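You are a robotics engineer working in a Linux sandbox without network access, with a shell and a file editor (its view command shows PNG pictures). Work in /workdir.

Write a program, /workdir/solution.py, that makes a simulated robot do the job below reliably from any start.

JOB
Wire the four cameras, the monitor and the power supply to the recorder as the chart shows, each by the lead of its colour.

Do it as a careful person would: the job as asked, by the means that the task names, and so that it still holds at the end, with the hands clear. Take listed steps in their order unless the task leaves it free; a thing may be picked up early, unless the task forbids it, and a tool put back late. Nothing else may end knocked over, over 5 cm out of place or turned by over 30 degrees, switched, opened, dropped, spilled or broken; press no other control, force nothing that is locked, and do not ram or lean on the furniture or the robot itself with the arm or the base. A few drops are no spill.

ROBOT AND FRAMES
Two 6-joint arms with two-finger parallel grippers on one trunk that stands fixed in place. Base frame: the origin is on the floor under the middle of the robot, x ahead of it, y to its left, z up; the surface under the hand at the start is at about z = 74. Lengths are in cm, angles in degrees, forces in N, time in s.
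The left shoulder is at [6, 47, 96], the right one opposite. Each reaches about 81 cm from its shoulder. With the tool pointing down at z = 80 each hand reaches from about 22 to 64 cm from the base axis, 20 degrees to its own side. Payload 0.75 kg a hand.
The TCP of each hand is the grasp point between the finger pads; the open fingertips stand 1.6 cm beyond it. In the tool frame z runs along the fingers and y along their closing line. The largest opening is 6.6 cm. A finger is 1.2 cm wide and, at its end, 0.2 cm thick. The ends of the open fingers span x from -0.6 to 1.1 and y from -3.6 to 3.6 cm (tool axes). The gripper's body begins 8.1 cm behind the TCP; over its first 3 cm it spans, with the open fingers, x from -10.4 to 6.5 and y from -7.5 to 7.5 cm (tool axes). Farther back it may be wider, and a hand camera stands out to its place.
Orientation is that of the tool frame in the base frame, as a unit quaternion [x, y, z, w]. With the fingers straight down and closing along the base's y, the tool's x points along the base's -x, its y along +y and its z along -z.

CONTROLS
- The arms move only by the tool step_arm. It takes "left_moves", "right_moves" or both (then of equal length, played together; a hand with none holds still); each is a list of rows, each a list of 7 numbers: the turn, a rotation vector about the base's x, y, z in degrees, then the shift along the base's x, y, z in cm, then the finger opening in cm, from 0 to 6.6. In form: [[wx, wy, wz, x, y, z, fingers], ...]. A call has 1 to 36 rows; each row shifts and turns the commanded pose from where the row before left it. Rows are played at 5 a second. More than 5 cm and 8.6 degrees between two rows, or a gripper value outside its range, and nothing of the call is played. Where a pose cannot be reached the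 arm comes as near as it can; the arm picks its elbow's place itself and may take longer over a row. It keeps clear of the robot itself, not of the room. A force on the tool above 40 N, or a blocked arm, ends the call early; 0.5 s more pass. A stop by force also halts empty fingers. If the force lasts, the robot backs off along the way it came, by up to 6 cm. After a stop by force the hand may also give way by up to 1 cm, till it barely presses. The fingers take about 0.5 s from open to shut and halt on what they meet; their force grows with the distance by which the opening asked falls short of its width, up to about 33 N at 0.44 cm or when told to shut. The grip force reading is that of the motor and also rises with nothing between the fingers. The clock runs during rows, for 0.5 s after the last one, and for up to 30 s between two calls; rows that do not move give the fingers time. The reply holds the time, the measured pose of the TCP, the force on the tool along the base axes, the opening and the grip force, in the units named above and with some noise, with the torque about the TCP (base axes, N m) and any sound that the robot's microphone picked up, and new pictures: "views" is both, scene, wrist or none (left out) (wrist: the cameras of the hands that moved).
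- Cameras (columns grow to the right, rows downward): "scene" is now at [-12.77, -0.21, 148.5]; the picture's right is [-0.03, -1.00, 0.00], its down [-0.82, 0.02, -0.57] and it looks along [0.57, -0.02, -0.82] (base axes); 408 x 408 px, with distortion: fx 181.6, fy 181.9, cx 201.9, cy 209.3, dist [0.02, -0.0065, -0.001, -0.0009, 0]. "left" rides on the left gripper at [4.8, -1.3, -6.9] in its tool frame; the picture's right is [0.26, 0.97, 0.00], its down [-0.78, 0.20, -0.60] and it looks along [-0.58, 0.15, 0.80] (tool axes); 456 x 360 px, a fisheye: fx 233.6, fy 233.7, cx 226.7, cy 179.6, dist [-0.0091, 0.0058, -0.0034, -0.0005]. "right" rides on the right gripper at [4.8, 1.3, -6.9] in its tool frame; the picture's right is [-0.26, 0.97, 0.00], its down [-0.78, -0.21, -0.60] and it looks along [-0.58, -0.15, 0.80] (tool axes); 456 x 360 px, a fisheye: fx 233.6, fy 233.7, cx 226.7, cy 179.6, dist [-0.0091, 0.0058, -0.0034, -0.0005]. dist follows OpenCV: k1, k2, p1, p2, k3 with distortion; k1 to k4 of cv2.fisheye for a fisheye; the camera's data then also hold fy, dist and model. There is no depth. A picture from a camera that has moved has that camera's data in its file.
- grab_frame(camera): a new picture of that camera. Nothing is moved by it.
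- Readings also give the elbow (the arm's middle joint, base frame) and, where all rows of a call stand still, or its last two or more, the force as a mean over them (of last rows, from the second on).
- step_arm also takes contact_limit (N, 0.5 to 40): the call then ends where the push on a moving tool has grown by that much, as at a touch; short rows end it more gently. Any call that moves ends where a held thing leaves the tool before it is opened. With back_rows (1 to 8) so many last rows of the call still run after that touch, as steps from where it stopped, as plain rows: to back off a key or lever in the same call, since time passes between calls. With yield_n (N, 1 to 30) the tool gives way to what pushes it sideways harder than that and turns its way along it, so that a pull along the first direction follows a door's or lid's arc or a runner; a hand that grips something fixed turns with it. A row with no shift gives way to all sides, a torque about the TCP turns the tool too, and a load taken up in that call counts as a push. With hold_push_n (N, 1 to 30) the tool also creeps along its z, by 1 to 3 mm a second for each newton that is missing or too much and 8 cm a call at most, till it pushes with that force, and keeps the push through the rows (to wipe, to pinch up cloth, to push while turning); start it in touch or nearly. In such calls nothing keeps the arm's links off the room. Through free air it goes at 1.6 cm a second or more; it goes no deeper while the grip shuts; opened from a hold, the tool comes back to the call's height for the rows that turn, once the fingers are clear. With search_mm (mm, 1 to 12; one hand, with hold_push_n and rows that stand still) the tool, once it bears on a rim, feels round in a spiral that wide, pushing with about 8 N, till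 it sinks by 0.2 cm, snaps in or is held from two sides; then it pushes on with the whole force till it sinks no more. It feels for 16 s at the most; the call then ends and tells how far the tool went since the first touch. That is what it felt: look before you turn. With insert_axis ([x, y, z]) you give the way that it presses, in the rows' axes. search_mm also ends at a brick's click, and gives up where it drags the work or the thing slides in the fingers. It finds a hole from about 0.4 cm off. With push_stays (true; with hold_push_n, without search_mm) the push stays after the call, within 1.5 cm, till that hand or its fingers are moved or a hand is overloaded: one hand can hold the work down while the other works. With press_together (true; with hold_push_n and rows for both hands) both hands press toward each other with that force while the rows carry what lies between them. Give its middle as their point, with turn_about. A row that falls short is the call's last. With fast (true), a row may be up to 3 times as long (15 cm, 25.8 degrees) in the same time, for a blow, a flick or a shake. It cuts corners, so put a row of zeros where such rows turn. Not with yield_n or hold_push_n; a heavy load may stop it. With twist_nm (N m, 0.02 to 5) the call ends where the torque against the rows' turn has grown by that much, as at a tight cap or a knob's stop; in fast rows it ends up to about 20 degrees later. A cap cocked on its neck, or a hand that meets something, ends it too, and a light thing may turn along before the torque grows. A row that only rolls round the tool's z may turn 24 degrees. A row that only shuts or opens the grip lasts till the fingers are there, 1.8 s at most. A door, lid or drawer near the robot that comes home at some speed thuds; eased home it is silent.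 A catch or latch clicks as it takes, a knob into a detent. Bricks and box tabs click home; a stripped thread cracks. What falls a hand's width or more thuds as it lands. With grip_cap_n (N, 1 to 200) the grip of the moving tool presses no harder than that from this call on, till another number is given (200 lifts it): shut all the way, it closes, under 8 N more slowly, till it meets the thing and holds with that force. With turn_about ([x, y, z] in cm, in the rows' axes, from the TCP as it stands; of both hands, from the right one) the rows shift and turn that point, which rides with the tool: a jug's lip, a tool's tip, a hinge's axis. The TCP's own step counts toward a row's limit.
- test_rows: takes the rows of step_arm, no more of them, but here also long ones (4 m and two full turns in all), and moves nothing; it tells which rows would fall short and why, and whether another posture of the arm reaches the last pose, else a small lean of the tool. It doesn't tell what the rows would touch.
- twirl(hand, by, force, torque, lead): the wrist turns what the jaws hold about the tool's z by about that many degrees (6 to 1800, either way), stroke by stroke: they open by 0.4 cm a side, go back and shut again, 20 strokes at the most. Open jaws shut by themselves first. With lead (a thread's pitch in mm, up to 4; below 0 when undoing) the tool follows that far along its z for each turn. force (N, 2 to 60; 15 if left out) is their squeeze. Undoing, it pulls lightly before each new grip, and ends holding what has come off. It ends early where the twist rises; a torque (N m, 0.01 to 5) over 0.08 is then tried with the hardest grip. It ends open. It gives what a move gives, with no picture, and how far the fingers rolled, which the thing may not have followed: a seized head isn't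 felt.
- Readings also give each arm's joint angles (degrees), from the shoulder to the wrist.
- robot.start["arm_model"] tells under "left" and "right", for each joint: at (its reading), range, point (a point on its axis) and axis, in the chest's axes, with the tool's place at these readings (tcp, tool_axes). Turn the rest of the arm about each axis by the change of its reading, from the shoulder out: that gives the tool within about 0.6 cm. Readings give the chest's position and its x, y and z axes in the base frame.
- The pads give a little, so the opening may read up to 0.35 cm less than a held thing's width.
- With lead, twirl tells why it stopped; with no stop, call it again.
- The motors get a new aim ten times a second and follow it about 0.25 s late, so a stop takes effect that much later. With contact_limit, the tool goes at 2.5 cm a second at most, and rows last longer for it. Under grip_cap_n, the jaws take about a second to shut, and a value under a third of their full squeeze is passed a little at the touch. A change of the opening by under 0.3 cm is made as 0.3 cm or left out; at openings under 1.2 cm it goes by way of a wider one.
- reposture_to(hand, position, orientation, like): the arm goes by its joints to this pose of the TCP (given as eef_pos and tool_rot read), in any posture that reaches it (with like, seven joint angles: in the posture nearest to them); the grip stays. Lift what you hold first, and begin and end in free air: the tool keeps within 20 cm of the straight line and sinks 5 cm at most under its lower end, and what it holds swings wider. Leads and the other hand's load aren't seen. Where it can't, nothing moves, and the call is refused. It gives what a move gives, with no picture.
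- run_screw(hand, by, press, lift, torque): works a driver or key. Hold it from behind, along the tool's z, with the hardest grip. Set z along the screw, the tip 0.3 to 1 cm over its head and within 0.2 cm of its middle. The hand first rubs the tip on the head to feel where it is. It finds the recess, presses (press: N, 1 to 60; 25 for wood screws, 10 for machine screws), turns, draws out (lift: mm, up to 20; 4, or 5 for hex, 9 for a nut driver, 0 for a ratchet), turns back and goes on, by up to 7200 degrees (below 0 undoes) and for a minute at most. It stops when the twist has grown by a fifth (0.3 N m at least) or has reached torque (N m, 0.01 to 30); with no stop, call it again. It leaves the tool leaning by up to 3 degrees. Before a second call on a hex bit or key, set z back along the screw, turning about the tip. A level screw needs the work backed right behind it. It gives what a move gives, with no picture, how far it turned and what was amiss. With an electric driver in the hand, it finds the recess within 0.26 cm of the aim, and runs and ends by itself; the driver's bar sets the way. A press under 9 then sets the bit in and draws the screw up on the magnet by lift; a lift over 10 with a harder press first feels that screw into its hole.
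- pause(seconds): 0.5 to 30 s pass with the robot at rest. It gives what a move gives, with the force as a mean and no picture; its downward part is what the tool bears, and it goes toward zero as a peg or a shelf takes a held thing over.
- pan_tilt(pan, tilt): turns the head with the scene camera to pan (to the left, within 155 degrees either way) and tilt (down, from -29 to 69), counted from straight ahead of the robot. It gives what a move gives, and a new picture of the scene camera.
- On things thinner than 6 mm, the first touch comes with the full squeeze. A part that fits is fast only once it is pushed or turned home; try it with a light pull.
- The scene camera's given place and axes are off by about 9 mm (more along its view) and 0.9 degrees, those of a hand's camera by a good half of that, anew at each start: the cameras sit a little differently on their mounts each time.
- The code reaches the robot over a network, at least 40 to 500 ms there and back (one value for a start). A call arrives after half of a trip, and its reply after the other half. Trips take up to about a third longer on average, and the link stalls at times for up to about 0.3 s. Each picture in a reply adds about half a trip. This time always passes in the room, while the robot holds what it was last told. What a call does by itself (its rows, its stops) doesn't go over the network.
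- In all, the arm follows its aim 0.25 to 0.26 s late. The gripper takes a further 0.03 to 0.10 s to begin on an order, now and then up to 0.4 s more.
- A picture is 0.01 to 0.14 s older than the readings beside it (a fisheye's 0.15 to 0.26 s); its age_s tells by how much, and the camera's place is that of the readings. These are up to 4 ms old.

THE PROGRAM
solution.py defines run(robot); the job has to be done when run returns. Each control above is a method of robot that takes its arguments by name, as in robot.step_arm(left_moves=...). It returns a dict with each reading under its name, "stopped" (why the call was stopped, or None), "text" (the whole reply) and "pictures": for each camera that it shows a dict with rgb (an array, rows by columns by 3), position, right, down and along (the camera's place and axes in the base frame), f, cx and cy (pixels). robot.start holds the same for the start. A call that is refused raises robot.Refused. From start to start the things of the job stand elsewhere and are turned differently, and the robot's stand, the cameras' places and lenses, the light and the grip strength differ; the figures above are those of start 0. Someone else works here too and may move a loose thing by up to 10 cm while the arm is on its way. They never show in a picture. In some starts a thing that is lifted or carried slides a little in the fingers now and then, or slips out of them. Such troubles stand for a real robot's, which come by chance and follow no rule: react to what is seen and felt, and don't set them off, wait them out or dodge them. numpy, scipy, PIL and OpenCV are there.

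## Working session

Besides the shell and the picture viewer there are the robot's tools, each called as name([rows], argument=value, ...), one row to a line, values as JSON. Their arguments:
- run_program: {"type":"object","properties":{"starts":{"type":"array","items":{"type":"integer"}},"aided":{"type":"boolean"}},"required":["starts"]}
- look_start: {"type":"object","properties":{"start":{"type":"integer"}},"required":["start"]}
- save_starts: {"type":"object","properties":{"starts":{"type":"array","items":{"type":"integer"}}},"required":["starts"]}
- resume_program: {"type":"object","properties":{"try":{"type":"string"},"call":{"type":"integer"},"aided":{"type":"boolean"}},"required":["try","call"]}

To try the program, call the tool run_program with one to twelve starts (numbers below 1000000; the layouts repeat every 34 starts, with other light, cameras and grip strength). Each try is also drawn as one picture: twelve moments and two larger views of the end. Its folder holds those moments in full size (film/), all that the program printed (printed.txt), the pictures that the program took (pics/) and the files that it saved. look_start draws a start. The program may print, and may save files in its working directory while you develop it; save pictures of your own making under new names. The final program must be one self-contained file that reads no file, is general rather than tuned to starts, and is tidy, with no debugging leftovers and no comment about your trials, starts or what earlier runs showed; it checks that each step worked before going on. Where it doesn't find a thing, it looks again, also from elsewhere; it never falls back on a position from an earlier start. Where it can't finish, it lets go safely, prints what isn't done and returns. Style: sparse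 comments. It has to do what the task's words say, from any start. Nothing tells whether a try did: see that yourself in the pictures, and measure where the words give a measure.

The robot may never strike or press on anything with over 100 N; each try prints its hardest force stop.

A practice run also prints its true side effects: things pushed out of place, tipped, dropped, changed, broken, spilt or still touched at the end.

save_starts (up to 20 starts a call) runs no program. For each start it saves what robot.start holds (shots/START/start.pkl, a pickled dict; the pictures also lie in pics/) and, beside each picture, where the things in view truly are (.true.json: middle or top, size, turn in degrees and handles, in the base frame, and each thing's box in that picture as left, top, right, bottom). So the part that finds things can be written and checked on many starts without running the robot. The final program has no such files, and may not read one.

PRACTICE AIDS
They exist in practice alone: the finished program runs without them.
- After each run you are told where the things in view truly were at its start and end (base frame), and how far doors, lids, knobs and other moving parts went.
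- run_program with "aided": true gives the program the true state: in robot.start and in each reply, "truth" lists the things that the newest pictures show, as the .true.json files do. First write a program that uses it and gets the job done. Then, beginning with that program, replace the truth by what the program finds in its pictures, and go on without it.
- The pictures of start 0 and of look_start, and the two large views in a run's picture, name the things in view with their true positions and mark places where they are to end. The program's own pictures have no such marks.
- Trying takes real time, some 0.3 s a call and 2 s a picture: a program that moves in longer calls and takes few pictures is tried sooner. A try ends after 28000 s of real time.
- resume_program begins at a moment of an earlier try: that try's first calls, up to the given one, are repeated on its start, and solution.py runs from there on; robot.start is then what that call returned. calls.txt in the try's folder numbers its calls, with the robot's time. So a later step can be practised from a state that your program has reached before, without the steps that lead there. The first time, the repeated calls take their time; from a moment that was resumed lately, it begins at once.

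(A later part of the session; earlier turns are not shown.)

```bash
cd /workdir && wc -l src/*.py tools/*.py && cat src/1_geo.py src/2_model.py
```

```text
  227 src/1_geo.py
   57 src/2_model.py
  129 src/3_kin.py
  165 src/4_plug.py
  170 src/5_arm.py
   17 tools/ba_e.py
   48 tools/ba_fingers.py
   27 tools/ba_joints.py
   53 tools/ba_row.py
   39 tools/base.py
   41 tools/cam.py
   21 tools/dbg.py
   92 tools/fit.py
   41 tools/lib.py
   17 tools/mont.py
    8 tools/plot.py
    8 tools/show.py
   29 tools/truecam.py
 1189 total
"""Wires the cameras, the monitor and the supply to the recorder.

Lengths are in cm and angles in degrees. Poses are 4x4 matrices in the bench frame: its origin lies on
the table under the middle of the recorder's face, x points into the devices, y to the left, z up.
"""
import itertools

import cv2
import numpy as np
from numpy.linalg import inv, norm
from scipy.spatial.transform import Rotation

RNG = np.random.default_rng(0)
GREY = (1 / 3, 1 / 3, 1 / 3)


# ---------------------------------------------------------------- geometry

def turn(w):
    return cv2.Rodrigues(np.radians(np.array(w, float)))[0]


def pose(p=(0, 0, 0), R=np.eye(3)):
    T = np.eye(4)
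    T[:3, :3], T[:3, 3] = R, p
    return T


def facing(p=(0, 0, 0), yaw=0., rise=0., roll=0.):
    """Pose whose x axis points along yaw and rises by rise."""
    return pose(p, turn((0, 0, yaw)) @ turn((0, -rise, 0)) @ turn((roll, 0, 0)))


def angles(T):
    yaw, dip, roll = Rotation.from_matrix(T[:3, :3]).as_euler('ZYX', degrees=True)
    return np.array([yaw, -dip, roll])


def nudged(T, x):
    return pose(T[:3, 3] + x[:3], turn(x[3:]) @ T[:3, :3])


def shifted(T, d):
    return pose(T[:3, 3] + d, T[:3, :3])


def gap(A, B):
    """The nudge that takes A to B."""
    w = Rotation.from_matrix(B[:3, :3] @ A[:3, :3].T).as_rotvec(degrees=True)
    return np.r_[B[:3, 3] - A[:3, 3], w]


def mapped(T, P):
    return np.asarray(P, float) @ T[:3, :3].T + T[:3, 3]


def ramp(v, low, high):
    return np.clip((v - low) / (high - low), 0, 1)


def wrap(a, period=360):
    return (a + period / 2) % period - period / 2


def slopes(f, x, h=1e-3):
    f0 = f(x)
    return np.stack([(f(x + d) - f0) / h for d in np.eye(len(x)) * h], -1)


def sample(img, uv):
    flat = uv.reshape(-1, 2).astype(np.float32)
    grid = np.r_[flat, np.zeros((1024 - len(flat) % 1024, 2), np.float32)].reshape(-1, 1024, 2)
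    out = cv2.remap(img, grid, None, cv2.INTER_LINEAR, borderMode=cv2.BORDER_CONSTANT)
    return out.reshape((-1,) + img.shape[2:])[:len(flat)].reshape(uv.shape[:-1] + img.shape[2:])


class View:
    """A picture with its lens, its pose T and a mask of the pixels that show the scene."""

    def __init__(self, pic):
        self.rgb = pic['rgb'].astype(np.float32)
        u, _, vt = np.linalg.svd(np.array([pic['right'], pic['down'], pic['along']], float).T)
        self.stated = self.T = pose(pic['position'], u @ vt)
        self.f, self.c = np.array([pic['f'], pic['fy']]), np.array([pic['cx'], pic['cy']])
        self.k, self.fisheye = np.array(pic['dist'], float), pic['model'] == 'fisheye'
        h, w = self.rgb.shape[:2]
        y, x = np.mgrid[:h, :w]
        inside = (x > 1) & (y > 1) & (x < w - 2) & (y < h - 2)
        if self.fisheye:
            inside &= np.hypot(x - self.c[0], y - self.c[1]) < 1.02 * self.f[0]
        self.clear = inside.astype(np.float32)

    def pixels(self, Q):
        k = self.k
        if self.fisheye:
            r = np.hypot(Q[..., 0], Q[..., 1]) + 1e-12
            a = np.minimum(np.arctan2(r, Q[..., 2]), 1.6)
            a2 = a * a
            m = Q[..., :2] * (a * (1 + a2 * (k[0] + a2 * (k[1] + a2 * (k[2] + a2 * k[3])))) / r)[..., None]
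        else:
            x, y = (np.clip(Q[..., i] / np.maximum(Q[..., 2], 1e-6), -2, 2) for i in (0, 1))
            r2 = x * x + y * y
            g = 1 + r2 * (k[0] + r2 * (k[1] + r2 * k[4]))
            m = np.stack([x * g + 2 * k[2] * x * y + k[3] * (r2 + 2 * x * x),
                          y * g + k[2] * (r2 + 2 * y * y) + 2 * k[3] * x * y], -1)
        return m * self.f + self.c

    def project(self, P):
        return self.pixels(mapped(inv(self.T), P))

    def blank(self, P, margin=2):
        """Masks the outline of the points P (camera frame)."""
        hull = cv2.convexHull(np.round(self.pixels(P) * 8).astype(np.int32))
        cv2.fillConvexPoly(self.clear, hull, 0, shift=3)
        if margin:
            cv2.polylines(self.clear, [hull], True, 0, 2 * margin, shift=3)


# ---------------------------------------------------------------- fitting edge models to pictures
# An edge model has a row per sample: point, tangent, normal, and the mix of colours that rises along the normal.

def edge(a, b, normal, count, trim=.08, mix=GREY):
    a, b = np.array(a, float), np.array(b, float)
    s = np.linspace(trim, 1 - trim, count)
    return np.c_[a + s[:, None] * (b - a), np.tile(np.r_[(b - a) / norm(b - a), normal, mix], (count, 1))]


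def outline(y, z, w, h, sign, across, up, mix=GREY):
    """Edges of a rectangle in the plane x = 0; sign is 1 where it is darker than its ground."""
    rows = []
    for s in (-1, 1):
        rows.append(edge((0, y - w / 2, z + s * h / 2), (0, y + w / 2, z + s * h / 2), (0, 0, s * sign), across, .12, mix))
        rows.append(edge((0, y + s * w / 2, z - h / 2), (0, y + s * w / 2, z + h / 2), (0, s * sign, 0), up, .25, mix))
    return np.vstack(rows)


def carried(T, E):
    R = T[:3, :3].T
    return np.c_[mapped(T, E[:, :3]), E[:, 3:6] @ R, E[:, 6:9] @ R, E[:, 9:]]


def traces(view, E):
    """Pixels, tangents and normals in the picture of edges given in the camera frame."""
    uv = view.pixels(E[:, :3])
    t = view.pixels(E[:, :3] + .01 * E[:, 3:6]) - uv
    t /= norm(t, axis=1, keepdims=True) + 1e-12
    n = t[:, ::-1] * [1, -1]
    side = ((view.pixels(E[:, :3] + .01 * E[:, 6:9]) - uv) * n).sum(1)
    return uv, t, n * np.where(side < 0, -1, 1)[:, None]


def gradients(view, blur):
    """Picture gradients along columns and rows, per colour, with their size saturated."""
    soft = cv2.GaussianBlur(np.log(view.rgb + 14), (0, 0), blur)
    G = np.dstack([cv2.Sobel(soft, -1, 1, 0), cv2.Sobel(soft, -1, 0, 1)]) * blur / 8
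    return G * view.clear[..., None] / np.sqrt((G ** 2).sum(2, keepdims=True) / 3 + .05 ** 2)


def search(view, P, weights, features, to_camera, cov, count, power):
    """Random search for the nudge, within cov, that lays the points P on the features that their weights ask for."""
    best = np.zeros((1, len(cov)))
    keep = sample(view.clear, view.pixels(mapped(to_camera(best[0]), P))) > .5
    if keep.sum() < 12:
        return best[0]
    P, weights = P[keep], weights[keep].astype(np.float32)
    root, info = np.linalg.cholesky(cov), inv(cov)
    place = lambda x: view.pixels(mapped(to_camera(x), P))
    spread = np.median(norm(slopes(place, best[0]) @ root, axis=(1, 2)))
    while True:
        F, J = features(float(np.clip(spread / 4, 1, 4))), slopes(place, best[0])
        steps = RNG.normal(size=(count, len(cov))) @ root.T * spread / np.median(norm(J @ root, axis=(1, 2)))
        X = np.r_[best, best[RNG.integers(len(best), size=count)] + steps]
        U = place(best[0]) + np.tensordot(X - best[0], J, (1, 2))
        match = sum(np.einsum('ijk,jk->ij', sample(F[..., k:k + 3].copy(), U), weights[:, k:k + 3]) for k in (0, 3))
        score = (np.clip(match, 0, 1) ** power).sum(1) - .5 * ((X @ info) * X).sum(1)
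        best = X[np.argsort(-score)[:20]]
        if spread < 1.2:
            return best[0]
        spread /= 2


def peaks(strength, offsets, reach):
    """For each profile the offset of its best peak, near ones preferred, and whether it has one."""
    mid = strength[:, 1:-1]
    top = (mid >= strength[:, 2:]) & (mid > strength[:, :-2]) & (mid > 1)
    score = np.where(top, np.minimum(mid, 5) * np.exp(-.5 * (offsets[1:-1] / reach) ** 2), 0)
    i, j = np.arange(len(mid)), score.argmax(1) + 1
    a, b, c = strength[i, j - 1], strength[i, j], strength[i, j + 1]
    return offsets[j] + .25 * (a - c) / np.minimum(a - 2 * b + c, -1e-6), score.max(1) > 0


def profiles(img, uv, t, n, offsets):
    U = uv[:, None, None] + offsets[None, :, None, None] * n[:, None, None] + np.array([-1, 0, 1])[:, None] * t[:, None, None]
    return sample(img, U).mean(2)


def brightness_steps(view, E, uv, t, n, reach):
    s = np.arange(-reach - 1.5, reach + 1.51, .5)
    p = profiles(view.rgb, uv, t, n, s).mean(2)
    rise = p[:, 3:] + p[:, 2:-1] - p[:, 1:-2] - p[:, :-3]
    level = (p[:, 3:] + p[:, :-3]) / 2 + 12
    shift, found = peaks(rise / level.mean(1, keepdims=True) / .12, s[:-3] + .75, reach)
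    return shift, found & (profiles(view.clear, uv, t, n, s).min(1) > .9)


def refine(view, model, to_camera, x, cov, steps=brightness_steps, reaches=(3, 2, 1.5, 1.5), noise=.7):
    """Robust least squares on sub-pixel edges. Gives the nudge, its covariance, and which samples agree and show."""
    info = inv(cov)
    for reach in reaches:
        E = model(x) if callable(model) else model
        uv, t, n = traces(view, carried(to_camera(x), E))
        shift, found = steps(view, E, uv, t, n, reach)
        miss = lambda z: ((view.pixels(mapped(to_camera(z), E[:, :3])) - uv) * n).sum(1) - shift
        for _ in range(3):
            e, J = miss(x), slopes(miss, x)
            w = found / (1 + (e / (.3 * reach)) ** 2) / noise ** 2
            H = J.T @ (J * w[:, None]) + info
            x = x - np.linalg.solve(H, J.T @ (w * e) + info @ x)
    return x, inv(H), found & (abs(miss(x)) < 1), sample(view.clear, uv) > .9


def align(view, E, to_camera, cov, count=2500):
    """Finds edges whose contrast is known."""
    n = traces(view, carried(to_camera(np.zeros(6)), E))[2]
    weights = (n[:, :, None] * E[:, None, 9:]).reshape(-1, 6)
    x = search(view, E[:, :3], weights, lambda blur: gradients(view, blur), to_camera, cov, count, 3)
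    return refine(view, E, to_camera, x, cov)


# ---------------------------------------------------------------- shapes of the things

PORT_Z = 3.6
HOLES = {'network': (1.33, .94), 'video': (1.54, .59), 'power': (.62, .62)}
PORTS = {'monitor': ('video', 32.5), 'CAM A': ('network', 24.), 'CAM B': ('network', 16.5), 'VIDEO': ('video', 9.4),
         'CH 1': ('network', 5.4), 'CH 2': ('network', 1.8), 'CH 3': ('network', -1.8), 'CH 4': ('network', -5.4),
         '48 V': ('power', -9.4), 'CAM C': ('network', -16.5), 'CAM D': ('network', -24.), 'supply': ('power', -32.5)}
TABLE_FRONT, TABLE_SIDE, DEVICE_TOP = -27.9, 38.8, 6.27
CHART = facing((32.3, -.8, 15.82), rise=-20)
SWATCH_MIX = ((.33, .33, .33), (-.6, 0, 1.2), (.8, .6, -.8), (-.8, .7, .7), (1.1, -.8, .3))


def bench_edges():
    rows = []
    for kind, y in PORTS.values():
        if kind == 'power':
            a = np.arange(10) * np.pi / 5
            n = np.c_[0 * a, np.cos(a), np.sin(a)]
            rows.append(np.c_[(0, y, PORT_Z) + HOLES[kind][0] / 2 * n, np.cross((1, 0, 0), n), n, np.tile(GREY, (10, 1))])
        else:
            rows.append(outline(y, PORT_Z, *HOLES[kind], 1, 4, 3 if kind == 'network' else 2))
    rows += [outline(0, 3.515, 23.05, 5.06, -1, 24, 6), outline(32.5, 3.515, 6.41, 5.06, -1, 8, 6)]
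    for y, w, count in ((0, 23, 24), (32.3, 6.6, 8), (-32.3, 6.6, 8)):
        rows.append(edge((0, y - w / 2, 0), (0, y + w / 2, 0), (0, 0, -1), count))
    for y in (24, 16.5, -16.5, -24):
        rows.append(edge((0, y - 3, DEVICE_TOP), (0, y + 3, DEVICE_TOP), (0, 0, 1), 7))
    for i, mix in enumerate(SWATCH_MIX):
        rows.append(carried(CHART, outline(0, 3.6 * i, 16.32, 2.42, 1, 6, 2, mix)))
    for s in (-1, 1):
        rows.append(edge((TABLE_FRONT, s * TABLE_SIDE, 0), (0, s * TABLE_SIDE, 0), (0, -s, 0), 16))
    rows.append(edge((TABLE_FRONT, -TABLE_SIDE, 0), (TABLE_FRONT, TABLE_SIDE, 0), (1, 0, 0), 36))
    rows.append(edge((16.7, -11, 6.2), (16.7, 11, 6.2), (1, 0, 0), 12))
    return np.vstack(rows)


def finger_edges(width):
    a, b = (.88, -.02, 1.53), (-.09, -.02, 1.53)
    E = np.vstack([edge(b, (-1.73, .43, -3.06), (-1, -1, 0), 24, .035), edge(a, b, (0, 0, 1), 5, .2),
                   edge((.88, .2, 1.53), (1.61, 1.67, -2), (0, 1, 0), 20, .05)])
    E[:, 1] += width / 2
    return np.vstack([E, carried(np.diag([1., -1, 1, 1]), E)])


def solid(corners, count=6):
    """Points on all lines between the corners of a convex body."""
    corners = np.array(corners, float)
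    s = np.linspace(0, 1, count)[:, None]
    return np.unique(np.vstack([a + s * (b - a) for a, b in itertools.combinations(corners, 2)]).round(3), axis=0)


BENCH = bench_edges()
# Convex pieces of the finger on the tool's +y side, measured from its pad.
FINGER = [solid([(.88, 0, 1.53), (-.09, 0, 1.53), (.88, .22, 1.53), (-.09, .22, 1.53),
                 (2, .55, -3.9), (-2.06, .52, -4), (2, 2.5, -3.9), (-2.06, 2.5, -4)]),
          solid([(x, y, z) for x in (-2.3, 2.1) for y in (.55, 3.7) for z in (-3.6, -6.5)])]
```

```bash
cd /workdir && cat src/3_kin.py src/4_plug.py
```

```text
# ---------------------------------------------------------------- kinematics and calibration

HANDS = ('left', 'right')
DOWN = pose(R=np.diag([-1., 1, -1]))


class Chain:
    """An arm's six joints, in the base frame."""

    def __init__(self, start, hand):
        model = start['arm_model'][hand]
        chest = pose(start['chest position'], np.array(start['chest axes'], float).T)
        self.used = [i for i, axis in enumerate(model['axis']) if any(axis)]
        self.at, self.range, axes, points = (np.array(model[k], float)[self.used] for k in ('at', 'range', 'axis', 'point'))
        self.axes = axes / norm(axes, axis=1, keepdims=True) @ chest[:3, :3].T
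        self.points = mapped(chest, points)
        u, _, vt = np.linalg.svd(np.array(model['tool_axes'], float).T)
        self.tool = chest @ pose(model['tcp'], u @ vt)

    def forward(self, q, jacobian=False):
        R, p, axes, points = np.eye(3), np.zeros(3), [], []
        for angle, axis, point in zip(q - self.at, self.axes, self.points):
            axes.append(R @ axis)
            points.append(R @ point + p)
            step = turn(axis * angle)
            R, p = R @ step, p + R @ (point - step @ point)
        T = pose(p, R) @ self.tool
        if not jacobian:
            return T
        return T, np.c_[np.cross(axes, T[:3, 3] - np.array(points)) * np.pi / 180, axes].T

    def solve(self, target, q):
        """Joint angles near q for the target, or None."""
        scale = np.array([1, 1, 1, .3, .3, .3])
        for _ in range(40):
            T, J = self.forward(q, True)
            e, J = gap(T, target) * scale, J * scale[:, None]
            if norm(e) < .004:
                return q
            step = J.T @ np.linalg.solve(J @ J.T + 2e-5 * np.eye(6), e)
            q = q + step * min(1, 25 / abs(step).max())
        return None


class Calibration:
    """Kalman filter for the bench's pose in the base frame and for the offsets of both arms' joints."""

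    JOINT_SD = (2, 1.5, 1.5, 3.5, 3, 3.5)
    LOOSE = np.diag(np.array([.12, .12, .12, .35, .35, .35]) ** 2)

    def __init__(self, start, bench):
        self.chains = {hand: Chain(start, hand) for hand in HANDS}
        self.first_guess = bench
        self.state = np.zeros(18)
        self.cov = np.diag(np.r_[1.5, 1.5, .4, .2, .2, 1, self.JOINT_SD, self.JOINT_SD] ** 2)

    def parts(self, hand, state=None):
        state = self.state if state is None else state
        return nudged(self.first_guess, state[:6]), state[6:].reshape(2, 6)[HANDS.index(hand)]

    def tool(self, hand, q, read, state=None):
        """True pose of the tool on the bench, from the joint and pose readings."""
        bench, offsets = self.parts(hand, state)
        chain = self.chains[hand]
        return inv(bench) @ chain.forward(q + offsets) @ inv(chain.forward(q)) @ read

    def joints(self, hand, T, q):
        """Joint readings near q that bring the tool to T on the bench, or None."""
        bench, offsets = self.parts(hand)
        q = self.chains[hand].solve(bench @ T, q + offsets)
        return None if q is None else q - offsets

    def fit(self, view, hand, q, read, mount, edges=BENCH):
        """Places a hand's view by the bench's edges and learns from it. Gives the tool's pose and the edges found."""
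        guess = self.tool(hand, q, read)
        J = slopes(lambda s: gap(guess, self.tool(hand, q, read, s)), self.state)
        prior = J @ self.cov @ J.T + self.LOOSE
        to_camera = lambda x: inv(nudged(guess, x) @ mount)
        sight = (guess @ mount)[:3, 3] - edges[:, :3]
        edges = edges[(edges[:, 0] < 0) | (-sight[:, 0] > .25 * norm(sight, axis=1))]
        x, cov, agree, shown = align(view, edges, to_camera, prior)
        info, unsure = inv(prior), np.trace(prior[3:, 3:]) > 4
        if agree.sum() < max(120 if unsure else 25, (.65 if unsure else .45) * shown.sum()) or x @ info @ x > 30:
            return guess, 0
        gain = self.cov @ J.T @ info
        self.state = self.state + gain @ x
        self.cov = self.cov - gain @ (prior - cov) @ gain.T
        return nudged(guess, x), int(agree.sum())


def find_mount(views, stated):
    """The camera's true pose on the tool, from the fingers' edges in (view, opening) pairs; None if they don't fit."""
    prior = np.diag(np.array([.45, .35, .45, .35, .35, .35]) ** 2)
    to_camera = lambda x: inv(nudged(stated, x))
    fits = []
    for view, width in views:
        E = finger_edges(width)
        x, cov, agree, _ = align(view, E, to_camera, prior, 4000)
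        fits.append((agree.sum(), x, inv(cov)))
    most, best, _ = max(fits, key=lambda f: f[0])
    fits = [f for f in fits if norm(f[1][:3] - best[:3]) < .3]
    H = sum(f[2] for f in fits) - (len(fits) - 1) * inv(prior)
    return nudged(stated, np.linalg.solve(H, sum(f[2] @ f[1] for f in fits))) if most >= 45 else None


def mask_fingers(view, mount, width):
    for piece, side in itertools.product(FINGER, (1, -1)):
        view.blank(mapped(inv(mount), (piece + (0, width / 2, 0)) * (1, side, 1)))


def find_bench(view):
    """Rough pose of the bench from the head's picture, by the coloured bars of the chart; None if it isn't there."""
    tint = view.rgb / (view.rgb.sum(2, keepdims=True) + 30)
    tint = tint - tint.mean(2, keepdims=True)
    x, y = np.meshgrid(np.arange(30, 70, .5), np.arange(-30, 30, .5))
    origins = np.stack([x, y, np.full_like(x, 74)], -1).reshape(-1, 1, 3)
    bars = np.array([[(0, s, 3.6 * i) for s in (-7.4, -6.5, -5.6, 5.6, 6.5, 7.4)] for i in range(1, 5)])
    beyond = bars[:, [0, -1]] * (1, 9.1 / 7.4, 1)
    colour = lambda P: norm(sample(tint, view.project(origins + mapped(CHART, P.reshape(-1, 3)))), axis=2)
    score = np.minimum(colour(bars), .15).reshape(len(origins), 4, -1).mean(2).min(1) - colour(beyond).mean(1)
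    if score.max() < .02:
        return None
    guess = pose(origins[score.argmax(), 0])
    prior = np.diag(np.array([2, 1, 1, .7, .7, 1]) ** 2)
    to_camera = lambda z: inv(view.T) @ nudged(guess, z)
    z, _, agree, _ = align(view, BENCH, to_camera, prior)
    return facing(guess[:3, 3] + (z[0], z[1], 0), z[5] / 2) if agree.sum() > 100 else None


# ---------------------------------------------------------------- plugs
# A plug's frame lies in the middle of its boot, x towards the tip, y across its broad side.

class Shape:
    def __init__(self, boot, tip, neck):
        self.boot, self.tip, self.neck = np.array(boot, float), np.array(tip, float), np.array(neck, float)
        self.reach = boot[0] / 2 + tip[0]
        self.parts = [(np.zeros(3), self.boot / 2), (np.array([(boot[0] + tip[0]) / 2, 0, 0]), self.tip / 2)]
        self.cord = (np.array([-boot[0] / 2 - 2, 0, 0]), np.array([2, neck[1] / 2, neck[1] / 2]))

    def edges(self, eye):
        """The edges seen from eye. In place of a colour mix: 1 for the boot's outline, 0 for its creases, -1 for the tip."""
        rows = []
        for part, (centre, half) in enumerate(self.parts):
            for axis, si, sj in itertools.product(range(3), (-1, 1), (-1, 1)):
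                u, a, b = np.eye(3)[axis], np.eye(3)[(axis + 1) % 3] * si, np.eye(3)[(axis + 2) % 3] * sj
                mid = centre + (a + b) * half
                sight = (eye - mid) / norm(eye - mid)
                low, high = sorted((sight @ a, sight @ b))
                if high < 0 or (low > 0 and (part or low < .15)) or (part and mid[0] < centre[0]):
                    continue
                role = -1 if part else int(low <= 0)
                normal = a + b if role else a - b
                count = int(np.clip(half[axis] * 8, 3, 9))
                rows.append(edge(mid - u * half, mid + u * half, normal, count, .14 / half[axis] / 2 + .05, (role, 0, 0)))
        E = np.vstack(rows)
        hidden = pierces(E[:, :3], eye, *self.cord) | ((E[:, 9] < 0) & pierces(E[:, :3], eye, np.zeros(3), self.boot / 2 + .03))
        return E[~hidden & ~((E[:, 9] > 0) & pierces(E[:, :3], eye, *self.parts[1]))]


def pierces(P, eye, centre, half):
    """Whether the lines from the points P to eye pass through the box."""
    d = eye - P + 1e-9
    t = np.sort(np.stack([(centre - half - P) / d, (centre + half - P) / d]), axis=0)
    return t[1].min(1) > np.maximum(t[0].max(1), 0)


SHAPES = {'network': Shape((2.68, 1.29, 1.07), (1.22, 1.18, .77), (1, .8)),
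          'video': Shape((2.7, 1.91, 1.06), (.87, 1.38, .42), (1, .8)),
          'power': Shape((2.68, 1.06, 1.06), (.95, .42, .42), (1, .8))}


def colour_steps(view, E, uv, t, n, reach):
    s = np.arange(-reach - 1.5, reach + 1.51, .5)
    p = profiles(view.rgb, uv, t, n, s)
    rise = norm(p[:, 3:] + p[:, 2:-1] - p[:, 1:-2] - p[:, :-3], axis=2)
    shift, found = peaks(rise / (p.mean((1, 2))[:, None] + 20) / .14, s[:-3] + .75, reach)
    return shift, found & (sample(view.clear, uv) > .5)


KINDS = {'green': 'network', 'red': 'network', 'blue': 'network', 'yellow': 'network', 'white': 'video', 'black': 'power'}
HUES = {'green': (-1, .05), 'red': (.87, -.48), 'blue': (-.45, .89), 'yellow': (.08, -1)}
CELL = .15
GRID = np.stack(np.meshgrid(np.arange(TABLE_FRONT - 4, .5, CELL), np.arange(-TABLE_SIDE - 4, TABLE_SIDE + 4, CELL), [.8],
                            indexing='ij'), -1)[:, :, 0]
ON_TABLE = (GRID[..., 0] > TABLE_FRONT + .5) & (GRID[..., 0] < -1) & (abs(GRID[..., 1]) < TABLE_SIDE - .5)


def table_colour(view):
    uv = view.project(GRID[::3, ::3][ON_TABLE[::3, ::3]])
    uv = uv[sample(view.clear, uv) > .9]
    return np.median(sample(view.rgb, uv), 0) if len(uv) > 300 else None


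def tints(view, table):
    """For each lead's colour, how much each pixel looks like it."""
    a = np.log((cv2.GaussianBlur(view.rgb, (0, 0), .7) + 8) / (table + 8))
    u, w, light = a[..., 0] - a[..., 1], a[..., 2] - (a[..., 0] + a[..., 1]) / 2, a.mean(2)
    size = np.hypot(u, w) + 1e-6
    maps = {c: ramp(size, .18, .36) * ramp((u * hue[0] + w * hue[1]) / size, .86, .95) for c, hue in HUES.items()}
    plain = (view.clear * (size < .07) * (light > -1)).astype(np.float32)
    light = light - cv2.blur(light * plain, (61, 61)) / (cv2.blur(plain, (61, 61)) + .01)
    maps['white'] = ramp(w + .4 * np.minimum(light, .25), .08, .16) * ramp(size, .36, .26) * ramp(light, -.15, 0)
    maps['black'] = ramp(light, -.45, -.7) * ramp(size, .45, .3)
    return {c: m.astype(np.float32) for c, m in maps.items()}


def plan_view(views, colour):
    """The table from above in one lead's colour, each cell from the view that sees it most steeply; and the cells seen."""
    top, best = np.zeros(GRID.shape[:2], np.float32), np.zeros(GRID.shape[:2])
    for view in views:
        uv, sight = view.project(GRID), view.T[:3, 3] - GRID
        steep = sight[..., 2] / norm(sight, axis=2) * (sample(view.clear, uv) > .9)
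        top = np.where(steep > np.maximum(best, .45), sample(view.tints[colour], uv), top)
        best = np.maximum(best, steep)
    return top, best > .45


def boot_candidates(top, colour, count):
    """Likely boots in a plan view as (score, pose), best first."""
    half = SHAPES[KINDS[colour]].boot[1] / 2
    cells = np.argwhere(cv2.blur(top, (7, 7)) > .55)
    if not len(cells):
        return []
    yaws = np.arange(-180, 180, 10)
    along = np.c_[np.cos(np.radians(yaws)), np.sin(np.radians(yaws))]
    soft = cv2.GaussianBlur(top, (0, 0), .8)

    def mean(x0, x1, y):
        steps = np.linspace(x0, x1, 6)[:, None, None] * along + y * along[:, ::-1] * (-1, 1)
        return sample(soft, (cells[:, None, None] + steps / CELL)[..., ::-1]).mean(1)

    body = np.minimum(mean(-1.1, 1.1, .4), mean(-1.1, 1.1, -.4))
    flanks = mean(-1.1, 1.1, half + .55) + mean(-1.1, 1.1, -half - .55)
    scores = body * (.75 + .25 * mean(-2.9, -1.6, 0)) - .25 * flanks - .5 * mean(1.7, 3, 0)
    score, found = scores.max(1), []
    while len(found) < count and score.max() > .3:
        k = score.argmax()
        found.append((float(score[k]), facing((*GRID[tuple(cells[k])][:2], .6), yaws[scores[k].argmax()])))
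        score[norm(cells - cells[k], axis=1) * CELL < 1.6] = 0
    return found


def patches(shape, E, eye, colour):
    """Points that should show the lead's colour, and points round the boot that should not."""
    half, inner = shape.boot / 2, [[(x - shape.boot[0] / 2, 0, 0) for x in (-.5, -.8, -1.1, -1.4)]]
    for axis, side in itertools.product(range(3), (-1, 1)):
        P = np.insert(np.array(list(itertools.product((-.7, -.25, .25, .7), repeat=2))), axis, side, 1) * half
        sight = (eye - P.mean(0)) / norm(eye - P.mean(0))
        if side * sight[axis] > .25 and (axis or side < 0) and (colour != 'white' or (axis, side) == (2, 1)):
            inner.append(P)
    rim = E[E[:, 9] > 0]
    out = np.cross(rim[:, 3:6], eye - rim[:, :3])
    out *= (np.sign((out * rim[:, 6:9]).sum(1)) / norm(out, axis=1))[:, None]
    outer = rim[:, :3] + .28 * out
    return np.vstack(inner), outer[~pierces(outer, outer + 1.5 * (outer - eye), *shape.cord) & ~pierces(outer, eye, *shape.cord)]


class Sighting:
    """A plug fitted to one view, starting from guess; sd bounds the shift and turn in the plug's own axes."""

    def __init__(self, view, colour, guess, sd, count=1500):
        shape, tint = SHAPES[KINDS[colour]], view.tints[colour]
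        prior = np.diag(np.array(sd, float) ** 2)
        place = lambda x: guess @ nudged(np.eye(4), x)
        to_camera = lambda x: inv(view.T) @ place(x)
        eye = lambda x: inv(to_camera(x))[:3, 3]
        x = np.zeros(6)
        E = shape.edges(eye(x))
        inner, outer = patches(shape, E, eye(x), colour)
        n = traces(view, carried(to_camera(x), E))[2]
        weights = np.vstack([np.c_[n[:, 0] ** 2, 2 * n[:, 0] * n[:, 1], n[:, 1] ** 2, np.zeros((len(n), 3))],
                             np.tile(np.eye(6)[3], (len(inner), 1)), np.tile(np.eye(6)[4], (len(outer), 1))])

        def features(blur):
            G, soft = gradients(view, blur), cv2.GaussianBlur(tint, (0, 0), blur)
            gx, gy = G[..., :3], G[..., 3:]
            soft = np.where(view.clear > .5, soft, .5)
            return np.dstack([(gx * gx).mean(2), (gx * gy).mean(2), (gy * gy).mean(2), soft, 1 - soft, soft])

        x = search(view, np.vstack([E[:, :3], inner, outer]), weights, features, to_camera, prior, count, 1.5)
        E = shape.edges(eye(x))
        x, self.cov, self.agree, shown = refine(view, E, to_camera, x, prior, colour_steps, (2, 1.5, 1.5))
        self.T, self.edges, self.surprise = place(x), E, float(x @ inv(prior) @ x)
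        looks = []
        for P in patches(shape, E, eye(x), colour):
            uv = view.pixels(mapped(to_camera(x), P))
            clear = sample(view.clear, uv)
            looks.append(float((sample(tint, uv) * clear).sum() / (clear.sum() + 1e-6)))
        self.filled, self.spilt = looks
        self.shown = float(shown.mean())
        self.match = float((self.agree & shown).sum() / max(shown.sum(), 10))
        self.score = (self.match + self.filled - self.spilt) / 2 - self.surprise / 200
```

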